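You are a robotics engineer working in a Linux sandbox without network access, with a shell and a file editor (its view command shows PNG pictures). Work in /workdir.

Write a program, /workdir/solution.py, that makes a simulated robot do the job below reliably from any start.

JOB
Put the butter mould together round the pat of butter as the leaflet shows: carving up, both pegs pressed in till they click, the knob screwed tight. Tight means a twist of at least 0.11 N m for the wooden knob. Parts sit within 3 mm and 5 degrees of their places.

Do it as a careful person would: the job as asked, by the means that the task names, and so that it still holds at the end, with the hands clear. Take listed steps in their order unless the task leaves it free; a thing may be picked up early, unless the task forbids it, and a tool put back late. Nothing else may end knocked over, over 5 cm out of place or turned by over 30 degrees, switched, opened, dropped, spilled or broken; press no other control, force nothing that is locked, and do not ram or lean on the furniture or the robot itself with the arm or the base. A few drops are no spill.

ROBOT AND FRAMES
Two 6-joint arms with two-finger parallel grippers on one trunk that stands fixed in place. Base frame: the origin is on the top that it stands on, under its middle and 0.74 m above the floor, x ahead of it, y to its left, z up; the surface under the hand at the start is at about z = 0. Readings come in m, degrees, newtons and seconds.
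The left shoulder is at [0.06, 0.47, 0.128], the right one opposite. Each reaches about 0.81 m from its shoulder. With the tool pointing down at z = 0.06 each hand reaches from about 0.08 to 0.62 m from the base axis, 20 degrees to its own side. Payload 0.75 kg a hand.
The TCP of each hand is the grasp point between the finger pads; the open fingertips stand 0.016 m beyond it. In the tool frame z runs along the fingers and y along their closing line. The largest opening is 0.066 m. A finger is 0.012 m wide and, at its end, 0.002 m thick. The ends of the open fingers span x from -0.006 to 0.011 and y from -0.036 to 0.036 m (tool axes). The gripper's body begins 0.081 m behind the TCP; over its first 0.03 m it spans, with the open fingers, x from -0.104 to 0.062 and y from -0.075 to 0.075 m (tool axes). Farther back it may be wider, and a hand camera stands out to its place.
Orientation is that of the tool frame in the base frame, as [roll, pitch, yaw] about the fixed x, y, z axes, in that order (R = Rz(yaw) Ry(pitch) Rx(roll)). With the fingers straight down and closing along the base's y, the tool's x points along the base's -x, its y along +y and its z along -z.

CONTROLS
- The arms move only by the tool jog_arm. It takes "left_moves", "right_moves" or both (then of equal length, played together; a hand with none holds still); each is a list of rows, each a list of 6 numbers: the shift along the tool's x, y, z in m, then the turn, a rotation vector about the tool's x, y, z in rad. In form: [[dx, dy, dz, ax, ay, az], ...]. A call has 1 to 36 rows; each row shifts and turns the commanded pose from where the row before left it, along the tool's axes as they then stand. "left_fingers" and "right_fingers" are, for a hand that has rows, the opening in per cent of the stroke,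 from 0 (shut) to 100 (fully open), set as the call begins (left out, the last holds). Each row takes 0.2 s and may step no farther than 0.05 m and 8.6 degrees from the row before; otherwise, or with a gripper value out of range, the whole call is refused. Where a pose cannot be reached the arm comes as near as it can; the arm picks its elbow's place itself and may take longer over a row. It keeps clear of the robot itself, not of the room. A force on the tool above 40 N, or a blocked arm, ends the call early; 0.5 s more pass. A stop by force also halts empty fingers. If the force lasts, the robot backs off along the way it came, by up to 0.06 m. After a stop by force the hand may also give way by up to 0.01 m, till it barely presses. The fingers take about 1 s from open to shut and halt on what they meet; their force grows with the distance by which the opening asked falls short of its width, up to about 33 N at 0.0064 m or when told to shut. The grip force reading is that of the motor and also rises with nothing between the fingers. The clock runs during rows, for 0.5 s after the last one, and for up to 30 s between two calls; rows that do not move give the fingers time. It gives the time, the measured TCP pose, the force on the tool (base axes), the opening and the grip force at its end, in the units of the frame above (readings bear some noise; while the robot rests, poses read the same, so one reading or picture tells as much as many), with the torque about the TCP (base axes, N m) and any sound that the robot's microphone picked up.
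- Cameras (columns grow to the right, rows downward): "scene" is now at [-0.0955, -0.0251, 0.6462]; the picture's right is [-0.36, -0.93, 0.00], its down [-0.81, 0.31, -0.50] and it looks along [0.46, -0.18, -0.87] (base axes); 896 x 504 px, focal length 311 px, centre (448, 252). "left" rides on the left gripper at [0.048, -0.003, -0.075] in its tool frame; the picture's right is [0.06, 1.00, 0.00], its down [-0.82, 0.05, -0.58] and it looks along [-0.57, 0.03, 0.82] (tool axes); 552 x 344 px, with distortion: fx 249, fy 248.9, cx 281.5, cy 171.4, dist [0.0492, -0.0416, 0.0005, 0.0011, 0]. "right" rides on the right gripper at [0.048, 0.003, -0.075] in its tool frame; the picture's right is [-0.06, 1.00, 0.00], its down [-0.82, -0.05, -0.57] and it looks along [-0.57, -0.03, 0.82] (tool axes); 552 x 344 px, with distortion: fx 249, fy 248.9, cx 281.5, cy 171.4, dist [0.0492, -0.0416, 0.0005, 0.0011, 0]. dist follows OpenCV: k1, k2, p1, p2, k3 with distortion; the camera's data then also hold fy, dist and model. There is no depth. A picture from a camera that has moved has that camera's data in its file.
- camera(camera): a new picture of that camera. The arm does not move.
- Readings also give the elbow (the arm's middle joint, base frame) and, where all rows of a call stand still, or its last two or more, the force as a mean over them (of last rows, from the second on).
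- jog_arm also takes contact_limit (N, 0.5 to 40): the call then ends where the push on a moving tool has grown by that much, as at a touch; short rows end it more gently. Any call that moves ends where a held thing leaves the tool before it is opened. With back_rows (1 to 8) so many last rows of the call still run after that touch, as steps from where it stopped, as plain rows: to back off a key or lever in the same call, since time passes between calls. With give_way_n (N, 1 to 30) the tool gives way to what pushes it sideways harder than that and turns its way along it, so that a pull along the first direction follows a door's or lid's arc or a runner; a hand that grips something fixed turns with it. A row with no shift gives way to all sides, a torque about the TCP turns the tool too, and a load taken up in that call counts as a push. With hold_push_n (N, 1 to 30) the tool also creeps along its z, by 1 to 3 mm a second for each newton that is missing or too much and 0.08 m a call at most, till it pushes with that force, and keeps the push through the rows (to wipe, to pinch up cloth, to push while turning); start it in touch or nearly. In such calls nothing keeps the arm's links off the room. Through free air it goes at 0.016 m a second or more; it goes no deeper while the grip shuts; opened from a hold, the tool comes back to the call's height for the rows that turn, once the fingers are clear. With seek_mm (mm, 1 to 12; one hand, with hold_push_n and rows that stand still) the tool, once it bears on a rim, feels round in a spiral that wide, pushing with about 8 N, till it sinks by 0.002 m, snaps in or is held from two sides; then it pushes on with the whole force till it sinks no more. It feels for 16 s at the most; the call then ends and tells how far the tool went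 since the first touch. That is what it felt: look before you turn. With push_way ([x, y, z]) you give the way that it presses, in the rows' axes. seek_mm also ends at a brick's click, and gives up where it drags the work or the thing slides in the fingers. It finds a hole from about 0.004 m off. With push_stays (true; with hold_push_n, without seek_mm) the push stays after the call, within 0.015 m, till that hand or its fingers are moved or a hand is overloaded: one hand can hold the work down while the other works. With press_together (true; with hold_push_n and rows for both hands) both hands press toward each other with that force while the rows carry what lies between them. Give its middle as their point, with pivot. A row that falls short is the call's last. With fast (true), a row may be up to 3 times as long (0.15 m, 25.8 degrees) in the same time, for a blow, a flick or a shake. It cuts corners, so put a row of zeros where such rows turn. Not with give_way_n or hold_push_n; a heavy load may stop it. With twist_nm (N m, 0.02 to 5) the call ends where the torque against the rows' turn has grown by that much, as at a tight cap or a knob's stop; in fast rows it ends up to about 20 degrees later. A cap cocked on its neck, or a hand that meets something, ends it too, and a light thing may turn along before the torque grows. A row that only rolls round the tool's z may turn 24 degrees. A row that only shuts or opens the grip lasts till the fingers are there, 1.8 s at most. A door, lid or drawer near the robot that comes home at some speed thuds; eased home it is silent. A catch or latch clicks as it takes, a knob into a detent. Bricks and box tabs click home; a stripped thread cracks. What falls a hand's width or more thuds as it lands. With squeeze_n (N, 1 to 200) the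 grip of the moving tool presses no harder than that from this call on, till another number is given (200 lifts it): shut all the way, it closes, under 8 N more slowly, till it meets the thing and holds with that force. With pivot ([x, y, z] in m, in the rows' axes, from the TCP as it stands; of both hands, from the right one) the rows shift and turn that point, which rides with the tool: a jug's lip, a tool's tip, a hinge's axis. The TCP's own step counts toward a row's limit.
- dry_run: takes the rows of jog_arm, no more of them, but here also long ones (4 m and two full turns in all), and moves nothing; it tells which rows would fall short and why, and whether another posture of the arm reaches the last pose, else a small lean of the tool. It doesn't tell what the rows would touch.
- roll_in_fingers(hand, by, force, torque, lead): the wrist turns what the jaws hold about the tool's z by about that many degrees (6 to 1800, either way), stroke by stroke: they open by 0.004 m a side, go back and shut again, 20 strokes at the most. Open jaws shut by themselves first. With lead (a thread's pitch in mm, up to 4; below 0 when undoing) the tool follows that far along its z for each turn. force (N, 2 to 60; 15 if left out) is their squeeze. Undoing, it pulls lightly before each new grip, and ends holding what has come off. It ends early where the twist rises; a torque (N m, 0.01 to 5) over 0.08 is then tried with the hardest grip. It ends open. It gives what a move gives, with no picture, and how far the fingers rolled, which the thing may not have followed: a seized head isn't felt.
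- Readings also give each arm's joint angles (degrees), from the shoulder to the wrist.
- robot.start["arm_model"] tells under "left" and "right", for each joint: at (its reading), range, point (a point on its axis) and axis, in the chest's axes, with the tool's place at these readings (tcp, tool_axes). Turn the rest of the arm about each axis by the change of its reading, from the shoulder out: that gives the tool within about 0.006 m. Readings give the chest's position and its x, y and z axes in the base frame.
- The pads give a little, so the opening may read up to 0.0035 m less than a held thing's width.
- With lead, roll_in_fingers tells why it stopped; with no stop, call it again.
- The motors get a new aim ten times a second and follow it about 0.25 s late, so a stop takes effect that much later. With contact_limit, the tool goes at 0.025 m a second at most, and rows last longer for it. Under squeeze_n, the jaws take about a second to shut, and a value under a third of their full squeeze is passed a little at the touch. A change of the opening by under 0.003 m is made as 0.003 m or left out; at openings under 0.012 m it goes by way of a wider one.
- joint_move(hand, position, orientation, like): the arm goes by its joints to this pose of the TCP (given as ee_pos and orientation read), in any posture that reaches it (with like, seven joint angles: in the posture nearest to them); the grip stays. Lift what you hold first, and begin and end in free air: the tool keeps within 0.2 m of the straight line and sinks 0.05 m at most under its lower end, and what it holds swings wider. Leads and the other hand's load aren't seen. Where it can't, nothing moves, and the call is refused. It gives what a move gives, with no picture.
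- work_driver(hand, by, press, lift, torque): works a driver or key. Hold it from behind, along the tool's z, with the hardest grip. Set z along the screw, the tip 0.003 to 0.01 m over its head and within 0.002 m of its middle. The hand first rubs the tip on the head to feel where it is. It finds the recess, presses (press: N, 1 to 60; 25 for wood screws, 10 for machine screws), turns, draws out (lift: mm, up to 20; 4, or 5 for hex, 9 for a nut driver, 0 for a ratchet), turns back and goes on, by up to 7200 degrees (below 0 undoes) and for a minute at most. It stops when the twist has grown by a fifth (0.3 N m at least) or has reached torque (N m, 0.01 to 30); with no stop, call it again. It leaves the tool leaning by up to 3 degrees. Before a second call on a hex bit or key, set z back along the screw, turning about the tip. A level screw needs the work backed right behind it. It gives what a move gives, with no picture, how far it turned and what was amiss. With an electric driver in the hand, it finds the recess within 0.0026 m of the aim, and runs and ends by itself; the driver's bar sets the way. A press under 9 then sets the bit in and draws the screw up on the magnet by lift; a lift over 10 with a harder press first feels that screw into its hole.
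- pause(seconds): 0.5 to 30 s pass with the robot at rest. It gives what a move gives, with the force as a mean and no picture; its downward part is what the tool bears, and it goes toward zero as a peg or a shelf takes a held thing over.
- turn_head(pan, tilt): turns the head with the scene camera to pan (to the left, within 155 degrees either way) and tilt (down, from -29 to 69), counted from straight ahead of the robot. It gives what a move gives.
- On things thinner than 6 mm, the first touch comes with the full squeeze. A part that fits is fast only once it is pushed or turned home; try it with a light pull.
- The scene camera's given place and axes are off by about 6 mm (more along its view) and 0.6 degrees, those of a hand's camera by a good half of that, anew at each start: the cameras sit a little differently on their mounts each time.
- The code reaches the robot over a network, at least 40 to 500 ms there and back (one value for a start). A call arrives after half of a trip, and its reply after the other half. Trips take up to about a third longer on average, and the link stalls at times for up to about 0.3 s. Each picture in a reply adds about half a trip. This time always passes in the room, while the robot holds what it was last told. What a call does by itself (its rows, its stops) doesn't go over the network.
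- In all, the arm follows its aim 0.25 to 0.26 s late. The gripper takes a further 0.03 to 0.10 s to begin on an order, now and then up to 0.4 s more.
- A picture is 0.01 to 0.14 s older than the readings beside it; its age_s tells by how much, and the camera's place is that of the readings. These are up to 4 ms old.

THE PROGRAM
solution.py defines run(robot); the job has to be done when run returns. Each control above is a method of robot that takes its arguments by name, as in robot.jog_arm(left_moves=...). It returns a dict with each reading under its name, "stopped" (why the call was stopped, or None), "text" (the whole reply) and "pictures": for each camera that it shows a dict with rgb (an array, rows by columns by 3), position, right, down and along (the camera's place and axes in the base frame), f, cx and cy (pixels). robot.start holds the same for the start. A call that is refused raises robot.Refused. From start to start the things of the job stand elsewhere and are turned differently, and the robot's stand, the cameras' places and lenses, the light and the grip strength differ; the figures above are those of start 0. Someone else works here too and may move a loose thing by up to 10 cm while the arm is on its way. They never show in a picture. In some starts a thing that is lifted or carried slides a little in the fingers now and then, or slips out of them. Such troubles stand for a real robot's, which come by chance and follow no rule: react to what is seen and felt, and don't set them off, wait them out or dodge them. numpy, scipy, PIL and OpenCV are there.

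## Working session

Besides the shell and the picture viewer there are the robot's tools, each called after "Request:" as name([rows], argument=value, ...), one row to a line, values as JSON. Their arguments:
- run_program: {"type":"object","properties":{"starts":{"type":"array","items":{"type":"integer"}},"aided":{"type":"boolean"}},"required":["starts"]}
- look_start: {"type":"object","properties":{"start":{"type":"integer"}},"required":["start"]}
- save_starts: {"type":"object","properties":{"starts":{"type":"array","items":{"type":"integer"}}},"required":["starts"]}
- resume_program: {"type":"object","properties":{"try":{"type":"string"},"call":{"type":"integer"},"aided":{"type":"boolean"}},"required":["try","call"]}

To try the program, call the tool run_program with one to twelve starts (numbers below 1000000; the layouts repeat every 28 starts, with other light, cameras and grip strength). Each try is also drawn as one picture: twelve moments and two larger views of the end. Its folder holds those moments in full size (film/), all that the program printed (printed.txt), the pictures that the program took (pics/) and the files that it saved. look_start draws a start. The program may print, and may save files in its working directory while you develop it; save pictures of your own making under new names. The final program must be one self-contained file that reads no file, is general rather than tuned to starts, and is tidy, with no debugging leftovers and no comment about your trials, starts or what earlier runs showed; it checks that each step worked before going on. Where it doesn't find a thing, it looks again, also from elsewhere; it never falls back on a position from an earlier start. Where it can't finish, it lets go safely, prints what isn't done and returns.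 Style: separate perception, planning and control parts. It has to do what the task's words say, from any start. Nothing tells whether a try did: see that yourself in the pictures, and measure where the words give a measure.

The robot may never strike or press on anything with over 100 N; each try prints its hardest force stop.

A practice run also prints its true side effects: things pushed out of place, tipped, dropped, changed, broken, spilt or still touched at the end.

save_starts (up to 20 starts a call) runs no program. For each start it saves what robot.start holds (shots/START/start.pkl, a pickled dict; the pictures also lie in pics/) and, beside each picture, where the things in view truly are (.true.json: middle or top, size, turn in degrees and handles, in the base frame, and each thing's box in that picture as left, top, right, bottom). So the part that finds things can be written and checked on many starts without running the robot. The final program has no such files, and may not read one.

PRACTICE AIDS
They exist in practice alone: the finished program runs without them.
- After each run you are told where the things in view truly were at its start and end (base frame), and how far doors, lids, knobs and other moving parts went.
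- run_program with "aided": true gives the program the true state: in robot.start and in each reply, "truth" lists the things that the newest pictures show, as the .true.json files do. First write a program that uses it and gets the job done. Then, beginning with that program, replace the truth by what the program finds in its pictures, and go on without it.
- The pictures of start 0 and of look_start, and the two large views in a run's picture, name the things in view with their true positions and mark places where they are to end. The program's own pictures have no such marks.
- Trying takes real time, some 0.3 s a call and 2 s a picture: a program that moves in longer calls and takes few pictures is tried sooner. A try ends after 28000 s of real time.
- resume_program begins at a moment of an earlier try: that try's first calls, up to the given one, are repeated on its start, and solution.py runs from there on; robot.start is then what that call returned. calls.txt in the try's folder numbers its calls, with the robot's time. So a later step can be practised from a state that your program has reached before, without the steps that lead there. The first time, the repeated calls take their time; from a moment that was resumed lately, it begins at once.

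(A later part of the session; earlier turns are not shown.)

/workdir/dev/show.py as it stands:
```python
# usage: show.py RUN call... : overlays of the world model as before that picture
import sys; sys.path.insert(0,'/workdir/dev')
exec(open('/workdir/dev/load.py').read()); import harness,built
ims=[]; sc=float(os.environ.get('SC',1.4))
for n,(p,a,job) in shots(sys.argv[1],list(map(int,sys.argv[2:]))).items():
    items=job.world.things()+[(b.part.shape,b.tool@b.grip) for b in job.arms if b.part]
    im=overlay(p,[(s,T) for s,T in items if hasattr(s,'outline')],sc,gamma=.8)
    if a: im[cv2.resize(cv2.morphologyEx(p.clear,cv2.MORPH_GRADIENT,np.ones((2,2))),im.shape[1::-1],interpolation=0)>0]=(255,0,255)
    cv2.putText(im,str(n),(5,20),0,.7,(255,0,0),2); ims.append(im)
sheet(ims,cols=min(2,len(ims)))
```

View /tmp/a.png

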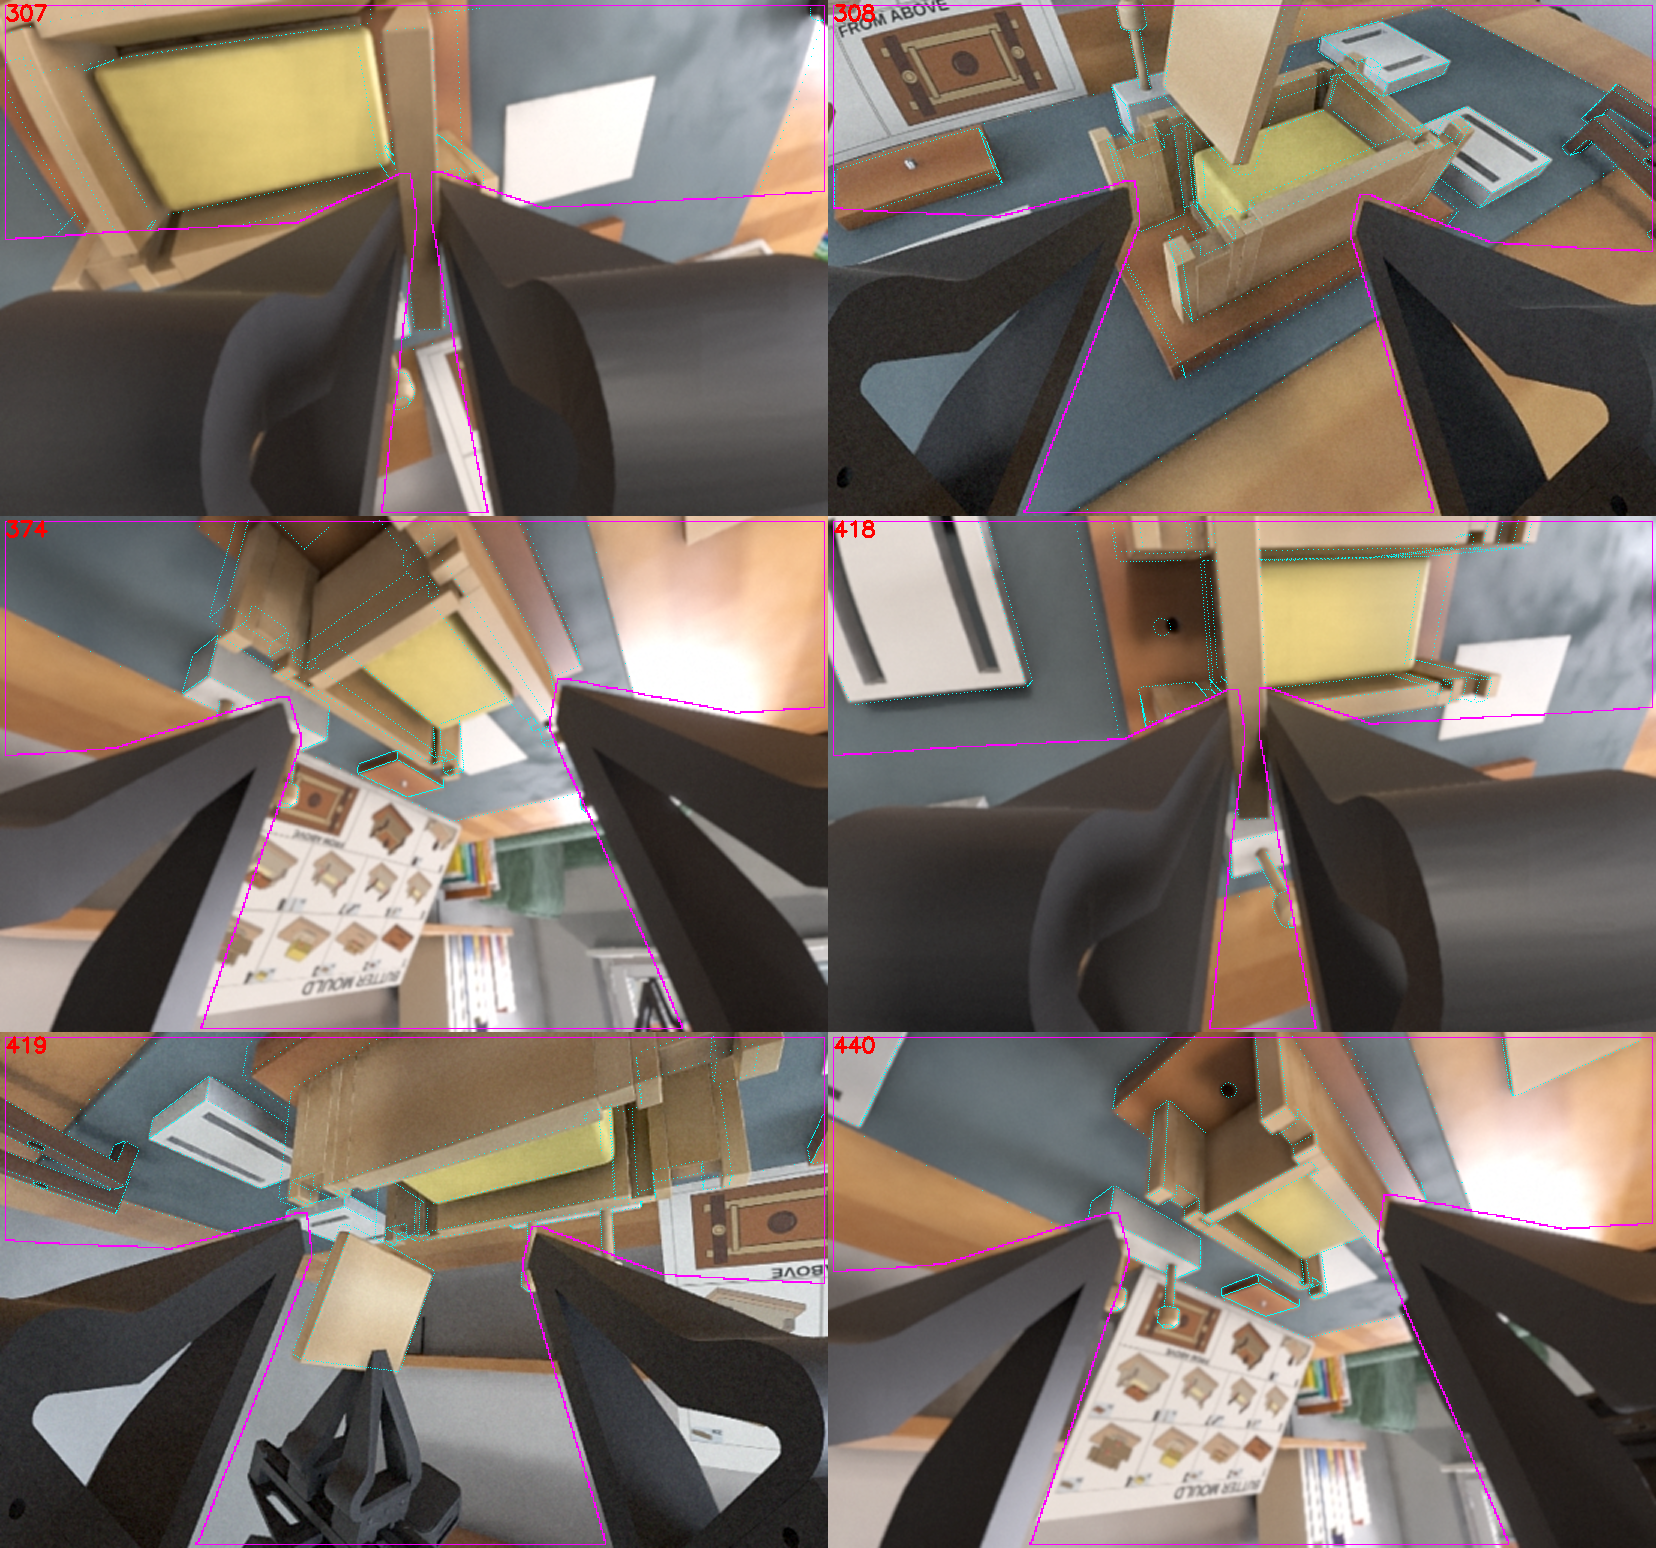

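```bash
cd /workdir; python - <<'E'
import glob,re,numpy as np
for f in sorted(glob.glob('runs/05[2-8]*/dbg.txt')):
    kind=None; q={}; ends=[]; ent={}
    for l in open(f):
        w=l.split()
        if len(w)>2 and w[1]=='ROUTE': kind=w[2]
        if len(w)>5 and w[1]=='fits':
            v=[float(x.split('/')[0]) for x in w[2:6]]; q.setdefault(kind,[]).append(max(v[0],v[2]))
        if len(w)>2 and w[1]=='SEATED' and w[2]=='end': ends.append(float(re.findall(r'-?\d+\.\d*',l.split('[')[1])[1]))
        if len(w)>2 and w[1]=='sunk': ent[kind]=ent.get(kind,0)+1
    if 'yoke' in q and 'end' in q: print(f[5:17],'q end %.2f yoke %.2f peg %.2f'%(min(q['end']),min(q['yoke']),min(q.get('peg',[1]))),ends,{k:v for k,v in ent.items() if v>{'block':2,'side':4,'end':4,'yoke':8,'plate':2}[k]})
E
```

```text
052_start100 q end 0.59 yoke 0.62 peg 1.00 [-0.08, -0.08] {'side': 6, 'end': 9, 'yoke': 34}
052_start101 q end 0.65 yoke 0.73 peg 0.69 [0.2, -1.09] {'plate': 4}
052_start105 q end 0.65 yoke 0.74 peg 1.00 [0.71, -0.77] {}
052_start107 q end 0.43 yoke 0.33 peg 1.00 [0.65, 0.51] {'block': 3, 'side': 5, 'end': 10}
052_start111 q end 0.63 yoke 0.72 peg 0.76 [0.68, -0.25] {}
054_start112 q end 0.53 yoke 0.72 peg 0.72 [0.75, 0.43] {'block': 4, 'side': 5, 'end': 5}
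054_start113 q end 0.51 yoke 0.74 peg 0.79 [-0.24, 0.18] {'end': 6}
054_start114 q end 0.73 yoke 0.67 peg 0.65 [-0.32, 0.84] {'side': 6}
054_start117 q end 0.66 yoke 0.73 peg 0.82 [0.41, 0.51] {'block': 3, 'side': 5, 'end': 5}
054_start118 q end 0.68 yoke 0.69 peg 0.79 [-0.45, -0.17] {'yoke': 9}
054_start119 q end 0.61 yoke 0.71 peg 0.73 [0.81, -4.23, -2.45] {}
054_start120 q end 0.58 yoke 0.74 peg 0.75 [0.58, -0.84] {}
054_start121 q end 0.62 yoke 0.69 peg 0.80 [-1.25, -0.74] {'side': 7}
054_start122 q end 0.63 yoke 0.64 peg 0.73 [0.91, -1.71] {'block': 3, 'yoke': 10, 'plate': 4}
054_start123 q end 0.58 yoke 0.72 peg 0.72 [-0.91, 0.08] {'plate': 3}
055_start115 q end 0.64 yoke 0.73 peg 0.63 [-0.14, -0.08] {'plate': 3}
058_start140 q end 0.60 yoke 0.70 peg 0.65 [0.98, 0.64] {'end': 6, 'plate': 4}
058_start141 q end 0.55 yoke 0.73 peg 0.76 [-0.5, -0.24] {}
058_start142 q end 0.61 yoke 0.72 peg 0.73 [-0.29, 0.95] {}
058_start143 q end 0.63 yoke 0.65 peg 0.63 [-0.93, -4.3, -4.37, -0.33] {'end': 6, 'yoke': 9}
058_start144 q end 0.59 yoke 0.74 peg 0.70 [0.47, 0.3] {'plate': 9}
058_start145 q end 0.71 yoke 0.69 peg 0.76 [-0.07, 0.58] {}
058_start146 q end 0.76 yoke 0.72 peg 0.69 [-0.54, 0.49] {'block': 3, 'yoke': 9}
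058_start147 q end 0.65 yoke 0.70 peg 0.77 [6.81, 0.39, 0.81] {'block': 3, 'end': 6}
058_start148 q end 0.31 yoke 0.69 peg 0.75 [2.96, 3.55, 0.96, -1.74] {'block': 4, 'end': 6}
058_start149 q end 0.70 yoke 0.76 peg 0.80 [0.07, 0.53] {}
058_start150 q end 0.64 yoke 0.72 peg 0.78 [-0.86, 0.02] {'side': 5}
058_start151 q end 0.72 yoke 0.74 peg 0.77 [-0.89, 0.53] {}
```

```bash
cd /workdir; sed -n 348,398p runs/058_start143/dbg.txt | grep -v -E "polished|search|align|anchored|confirm|fuse" | cut -c1-150; SC=1.5 python dev/show.py 058_start143 338 339 341 342 347 351
```

```text
308 ROUTE end 2.9 right -0.87 False
311 spot end 0.91 102 [-0.99  0.14 -0.68  0.01 -0.18  0.23]
314 spot end 0.88 131 [ 0.03 -0.06  0.62 -0.65  0.43  0.04]
315 settle [-0.55 -1.11 -1.24  0.05 -0.11 -0.2 ]
316 settle [-0.45 -1.03 -0.04  0.05 -0.02 -0.09]
317 settle [ 0.33  0.84  2.25  0.24 -0.31  0.21]
318 spot end 0.73 100 [ 0.26 -0.06  0.16  0.05  0.27 -0.58]
319 settle [ 0.47 -0.55  1.39  0.04 -0.05 -0.2 ]
320 settle [ 0.87 -0.14  1.09  0.39 -0.14  0.09]
321 settle [ 0.36  0.74  1.19  0.04 -0.05 -0.1 ]
322 shut 7.0 miss [ 0.74 -0.34 -1.2  -0.05 -0.04  0.1 ]
324 held 0.82 83 [ 0.42 -0.96  0.09 -0.29 -2.08 -0.43]
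327 watch 34 1.1
331 fits 0.76/427 0.74/76 0.78/815 0.82/157
331 base [ 0.76  0.86 -0.69  0.33  0.3   0.46]
331 grip [-0.07  0.22 -0.15  0.32  1.46  0.33]
331 stands [-17.47  -1.91  76.68   2.02 -18.21  -1.87]
334 fits 0.82/431 0.71/71 0.75/806 0.81/178
334 base [-0.23 -0.14  0.16  0.06  0.   -0.01]
334 grip [ 0.26  0.06 -0.51 -0.1  -0.35 -0.22]
334 stands [-16.99  -2.99  68.1    4.2  -17.94  -0.83]
335 settle [-0.63 -0.28 -1.14  0.02  0.17  0.11]
336 settle [-0.15  1.23  0.04  0.27  0.04  0.16]
339 fits 0.72/357 0.90/60 0.66/795 0.85/193
339 base [ 0.06  0.09  0.11 -0.03 -0.35  0.18]
339 grip [-0.31  0.08  0.03  0.3   0.21  0.07]
339 stands [-16.71  -3.21  59.25   3.18 -15.01  -0.78]
339 sunk 3.53 of 5.0
342 fits 0.78/391 0.88/49 0.69/756 0.72/183
342 base [ 0.3   0.03 -0.02 -0.06  0.61 -0.06]
342 grip [-0.18 -0.2   0.02 -0.64  0.31 -0.43]
342 stands [-0.85  0.9  47.01 -1.11  0.71 -0.11]
342 sunk 14.25 of 14.0
348 fits 0.63/514 0.87/130 0.74/871 0.75/170
348 base [-0.42  0.61  0.08  0.28  0.03 -0.39]
348 SEATED end [ 0.34 -4.3   0.56 -0.46 -1.52 -0.11] [0.41 4.31 0.95]
352 fits 0.87/351 0.92/84 0.79/877 0.82/168
352 base [-0.24 -2.27  0.52 -0.31 -0.17 -0.13]
352 SEATED end [ 0.45 -4.37  0.08  0.02  0.69 -0.2 ] [0.57 4.38 0.14]
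352 MISHAP the end does not sit in its place
```

View /tmp/a.png

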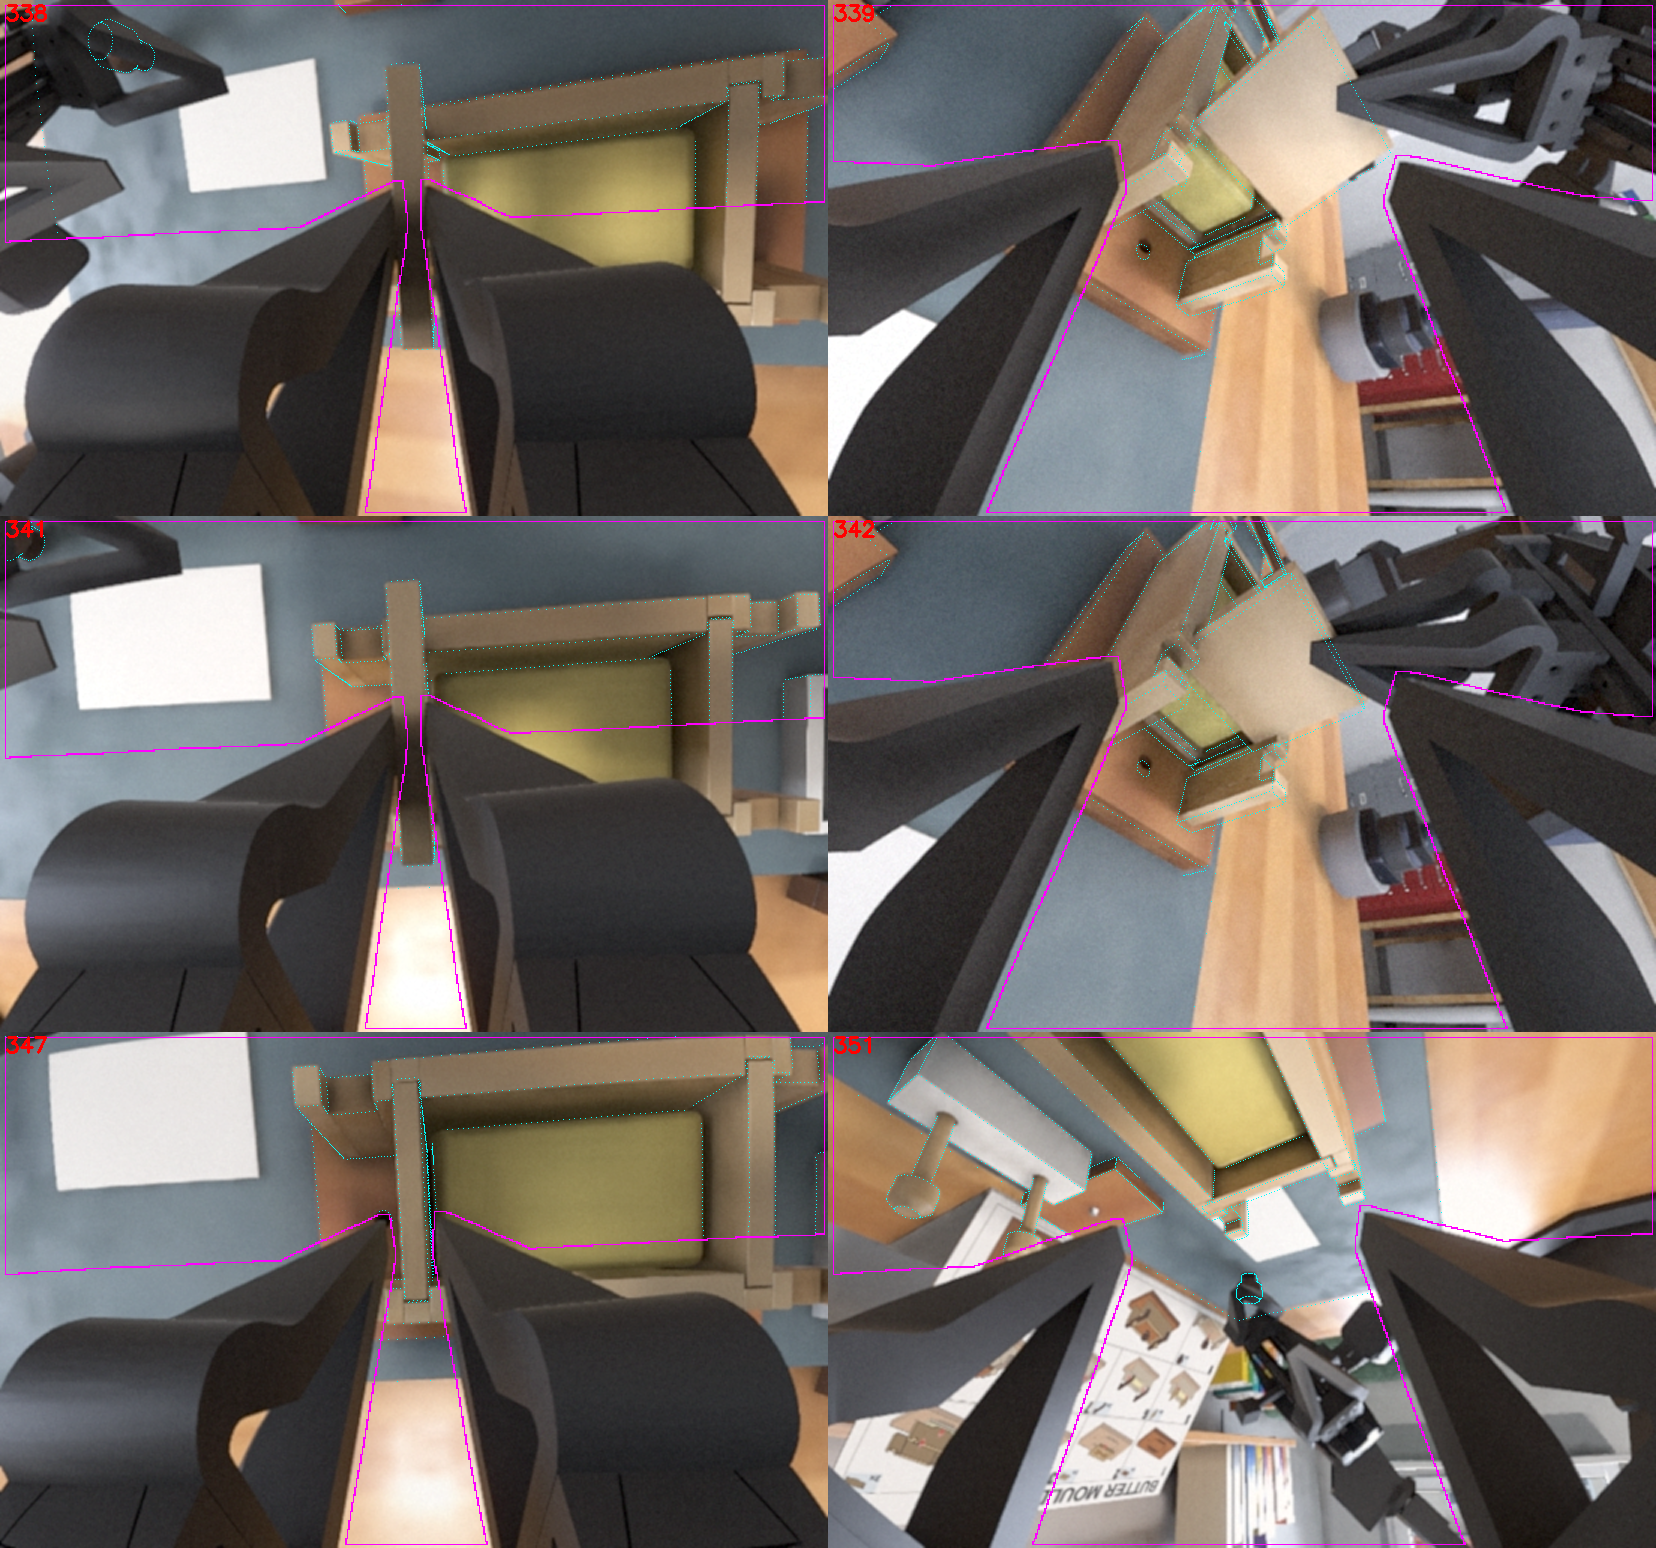

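```bash
cd /workdir; wc -l src/*.py; ls runs | tail -15; cat dev/exp.py
```

```text
   187 src/a_geometry.py
   251 src/b_models.py
   578 src/c_perception.py
   157 src/d_world.py
   188 src/e_observer.py
   580 src/f_planning.py
   175 src/g_arm.py
   538 src/h_job.py
  2654 total
055_start115
056_start112
057_start114
058_start140
058_start141
058_start142
058_start143
058_start144
058_start145
058_start146
058_start147
058_start148
058_start149
058_start150
058_start151
from built import *
import built,harness,time,pickle
from harness import save
S=spread(1,1)
RESUME=None
def main(job):
    if not hasattr(job,'done'):
        job.persist(job.calibrate); job.done=0; save(job,'cal')
    job.world.__dict__.setdefault('tight',False)
    while job.world.undone() and job.done<18:
        job.persist(job.step); job.done+=1; save(job,f's{job.done}')
    job.clear_hands(); print('ALL DONE')
```

```bash
cd /workdir; cat src/e_observer.py
```

```text
class Observer:
    """Keeps the world up to date from the cameras' pictures."""

    # The least merit of a part found in a survey; the least quality of a fit that is believed, of one that shows
    # its thing to be there, and of one that does so where nothing else is expected.
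    FOUND, SEEN, GLIMPSED, TRACED = 0.6, 0.55, 0.4, 0.3

    def __init__(self, world, arms):
        self.world, self.arms = world, arms

    def hands(self, looker, but=None):
        """The other hand and the held parts, as things that hide others from an arm's camera."""
        return ([hand_at(arm.tool, arm.opening) for arm in self.arms if arm is not looker]
                + [(arm.part.shape, arm.tool @ arm.grip) for arm in self.arms if arm.part not in (None, but)])

    # ---- the whole table

    def scene(self, data):
        """A survey of the scene camera's picture, with the camera's pose set right by the work board."""
        picture = Picture(data)
        survey = Survey(picture)
        seen = survey.board().pose
        if self.world.board is None:
            self.world.set_board(seen)
        picture.pose = self.world.board @ inverse(seen) @ picture.pose
        return survey

    def confirmed(self, survey, part):
        """Whether the part is where it was, or at least hidden there."""
        others = self.world.things(part)
        if survey.picture.in_sight(carry(part.pose, part.shape.core), others).mean() < 0.5:
            return True
        fit = survey.near(part.shape, part.pose, survey.likeness(part.kind, others), others)
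        dbg("confirm", part.kind, fit.quality, difference(fit.pose, part.pose) / spread(1, 1))
        return fit.quality > self.FOUND and apart(fit.pose, part.pose)[0] < 6 * MM

    def take_stock(self, survey):
        """Confirms where the loose parts lie, and looks for those that are not there."""
        world, base = self.world, self.world.base.pose
        missing = [part for part in world.loose()
                   if part.pose is None or part.doubts > 1 or not self.confirmed(survey, part)]
        for part in missing:
            if part.propped and part.doubts == 1 and part.pose is not None:
                part.lose(part.pose)
            part.pose = None
        for part in [part for part in missing if part.doubts < 2]:
            fit = survey.find(part.kind, world.board, world.things())
            dbg("find", part.kind, fit.quality, fit.pose is not None and difference(fit.pose, np.eye(4)) / spread(1, 1))
            if fit.quality > self.FOUND:
                part.pose, part.propped = fit.pose, False
        if world.base in missing and base is not None:
            found = base if world.base.pose is None else world.base.pose
            world.move_base(min(found, found @ at(0, 0, 0, 180), key=lambda pose: apart(pose, base)[1]))

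    def hint(self, survey, part):
        """The likeliest spot for a lost part, of those where it has not yet been sought, and some poses to try."""
        world = self.world
        survey.mark_new(part, world.things())
        guess, spot = survey.find(part.kind, world.board, world.things()).pose, survey.newest_spot(part)
        if part.backdrop is None and not part.sought and guess is not None:
            spot = guess[:3, 3]
        part.sought.append(spot)
        dbg("hint", part.kind, spot / MM)
        seeds = [guess, part.last, part.backdrop and part.backdrop.pose] + world.props(part.kind)
        return spot, [pose for pose in seeds if pose is not None and np.linalg.norm(pose[:2, 3] - spot[:2]) < 0.09]

    def search(self, part, spot, seeds, scene, pictures):
        """Finds a lost part in the pictures of a spot."""
        fit = Search(part.kind, spot, scene, pictures, self.world.things(), self.world.props(part.kind)).best(seeds)
        dbg("FOUND", part.kind, fit.quality, fit.pose[:3, 3] / MM, fit.pose[2, :3])
        if fit.quality > self.GLIMPSED:
            part.pose, part.propped, part.doubts, part.sought = fit.pose, True, 0, []

    def calibration_view(self, arm, surveyed):
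        """Looks at the base and learns from it how the arm's readings are off."""
        world, calibration = self.world, arm.calibration
        picture = arm.look()
        grid = pose_grid(world.base.pose, [span(0.048, 0.004)] * 2 + [span(0.012, 0.012)],
                         np.outer(span(9 * DEG, 3 * DEG), Z))
        fit = best_fit(picture, world.base.shape, grid, weights(spread(20, 5)), world.things(world.base), 3, 5)
        dbg("calibrate", arm.name, fit.quality, difference(fit.pose, world.base.pose) / spread(1, 1))
        if fit.quality > 0.7 and len(calibration.views) > 1 and apart(fit.pose, world.base.pose)[0] > 0.02:
            raise Trouble("the base is not where it was")
        if fit.quality > 0.5:
            calibration.board_redness = picture.board_redness(world.board, world.things())
            calibration.views.append((arm.read, inverse(picture.pose) @ fit.pose))
            world.base.pose = fit_joints([each.calibration for each in self.arms], surveyed)

    # ---- one part

    def spot(self, arm, part, reach, guesses=None):
        """Measures a part that should lie within `reach` of where it was last seen."""
        picture, fits, step = arm.look(), [], max(1.5 * MM, reach / 8)
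        twist = [0] if part.shape.profile is not None else span(reach / MM * 0.5 * DEG, step / MM * DEG)
        others = self.world.things(part) + self.hands(arm, part)
        for guess in guesses or [part.pose]:
            grid = pose_grid(guess, [span(reach, step)] * 2 + [span(4 * MM * bool(part.holder), 2 * MM)],
                             np.outer(twist, Z))
            fits.append(best_fit(picture, part.shape, grid, weights(spread([8, 8, 3], [1.5, 1.5, 6])), others,
                                 step / MM))
        fit = max(fits, key=lambda f: f.quality)
        dbg("spot", part.kind, fit.quality, fit.count, difference(fit.pose, part.pose) / spread(1, 1))
        if fit.quality < self.TRACED:
            part.doubts, part.last = part.doubts + 1, part.pose
            part.seat = part.seat if part.doubts < 3 else None
            raise Trouble(f"the {part.kind} is not where it was")
        part.pose = fit.pose

    def in_hand(self, arm, slack=3 * MM):
        """Measures how the held part sits in the fingers."""
        picture = arm.look()
        fit = fit_held(picture, arm.part.shape, arm.tool, arm.centred_grip(), slack,
                       self.world.things() + self.hands(arm, arm.part))
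        dbg("held", fit.quality, fit.count, difference(inverse(arm.tool) @ fit.pose, arm.grip) / spread(1, 1))
        if fit.quality > self.SEEN:
            arm.grip = inverse(arm.tool) @ fit.pose

    # ---- a part and the mould

    def fit_mould(self, picture, others):
        mould, members = self.world.mould()
        wide = 3 if self.world.base.doubts else 1
        grid = pose_grid(self.world.base.pose, [span(wide * 8 * MM, 2 * MM)] * 2 + [span(3 * MM, 3 * MM)],
                         np.outer(span(wide * 2 * DEG, DEG), Z))
        return best_fit(picture, mould, grid, weights(spread([5, 5, 3], [1, 1, 2])),
                        self.world.things(*members) + others, 2)

    def combine(self, part, pose, prior, fits):
        """Moves the base to where both hands' cameras see it, and returns the part's pose then.

        `fits` holds the mould's and the part's fit for each camera, that of the working hand first.
        """
        dbg("fits", *[f"{fit.quality:.2f}/{fit.count}" for pair in fits for fit in pair])
        self.world.base.doubts = int(max(mould.quality for mould, _ in fits) < self.GLIMPSED)
        if self.world.base.doubts:
            raise Trouble("the mould is not to be seen where it should be")
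        if max(fit.quality for _, fit in fits) < self.SEEN:
            raise Trouble(f"the {part.kind} is not to be seen where it should be")
        base, pose = fuse([levelled(self.world.base.pose, BASE_TOP), pose],
                          [weights(spread([5, 5, 2], [0.7, 0.7, 2])), prior],
                          list(zip(fits, (spread(0.01, 0.01), spread(3, 0.7)))))
        dbg("base", difference(base, self.world.base.pose) / spread(1, 1))
        self.world.move_base(base)
        return pose

    def sight(self, arm, watcher, slack=3 * MM):
        """Measures the held part against the mould."""
        part, pictures, fits = arm.part, [arm.look(), watcher.look()], []
        tool, grip = arm.tool, arm.centred_grip()
        for picture, hand in zip(pictures, ([], [hand_at(tool, arm.opening)])):
            fits.append([self.fit_mould(picture, hand + [(part.shape, tool @ grip)]),
                         fit_held(picture, part.shape, tool, grip, slack + 2 * MM * len(hand),
                                  self.world.things() + hand)])
        if part.kind == "knob" and fits[0][1].quality > self.SEEN:
            fits[1][1] = Fit(None)
        prior = grip_prior(tool, tool @ grip, spread([4, 0.5, 4], [0.7, 6, 0.7]))
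        grip = inverse(tool) @ self.combine(part, tool @ grip, prior, fits)
        dbg("grip", difference(grip, arm.grip) / spread(1, 1))
        arm.grip = grip

    def inspect(self, arm, watcher, part, place):
        """The measured pose of a part that should be at a place in the mould."""
        world, fits = self.world, []
        for looker in (arm, watcher):
            picture, hands = looker.look(), self.hands(looker)
            mould = self.fit_mould(picture, hands + [(part.shape, world.base.pose @ place)])
            base = mould.pose if mould.quality > self.SEEN else world.base.pose
            grid = pose_grid(base @ place, [span(3 * MM, 1.5 * MM)] * 2 + [span(6 * MM, 1.5 * MM) + 3 * MM])
            fits.append([mould, best_fit(picture, part.shape, grid, weights(spread([2, 2, 3], 2)),
                                         world.things(part) + hands)])
        return self.combine(part, world.base.pose @ place, weights(spread([2, 2, 4], 2)), fits)

    def risen(self, part, height):
        """Whether a seated part shows better so far above its seat than in it."""
        gains = []
        for arm in self.arms:
            picture, hands = arm.look(), self.hands(arm)
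            mould = self.fit_mould(picture, hands + [(part.shape, shifted(part.pose, Z * height))])
            seat = (mould.pose if mould.quality > self.GLIMPSED else self.world.base.pose) @ part.seat
            picture.warm = None
            low, high = (best_fit(picture, part.shape, pose_grid(pose, [span(1.5 * MM, 1.5 * MM)] * 3),
                                  weights(spread(1, 1.5)), self.world.things(part) + hands)
                         for pose in (seat, shifted(seat, Z * height)))
            gains.append(high.quality - low.quality)
        dbg("risen", *gains)
        return max(gains) > 0.1
```

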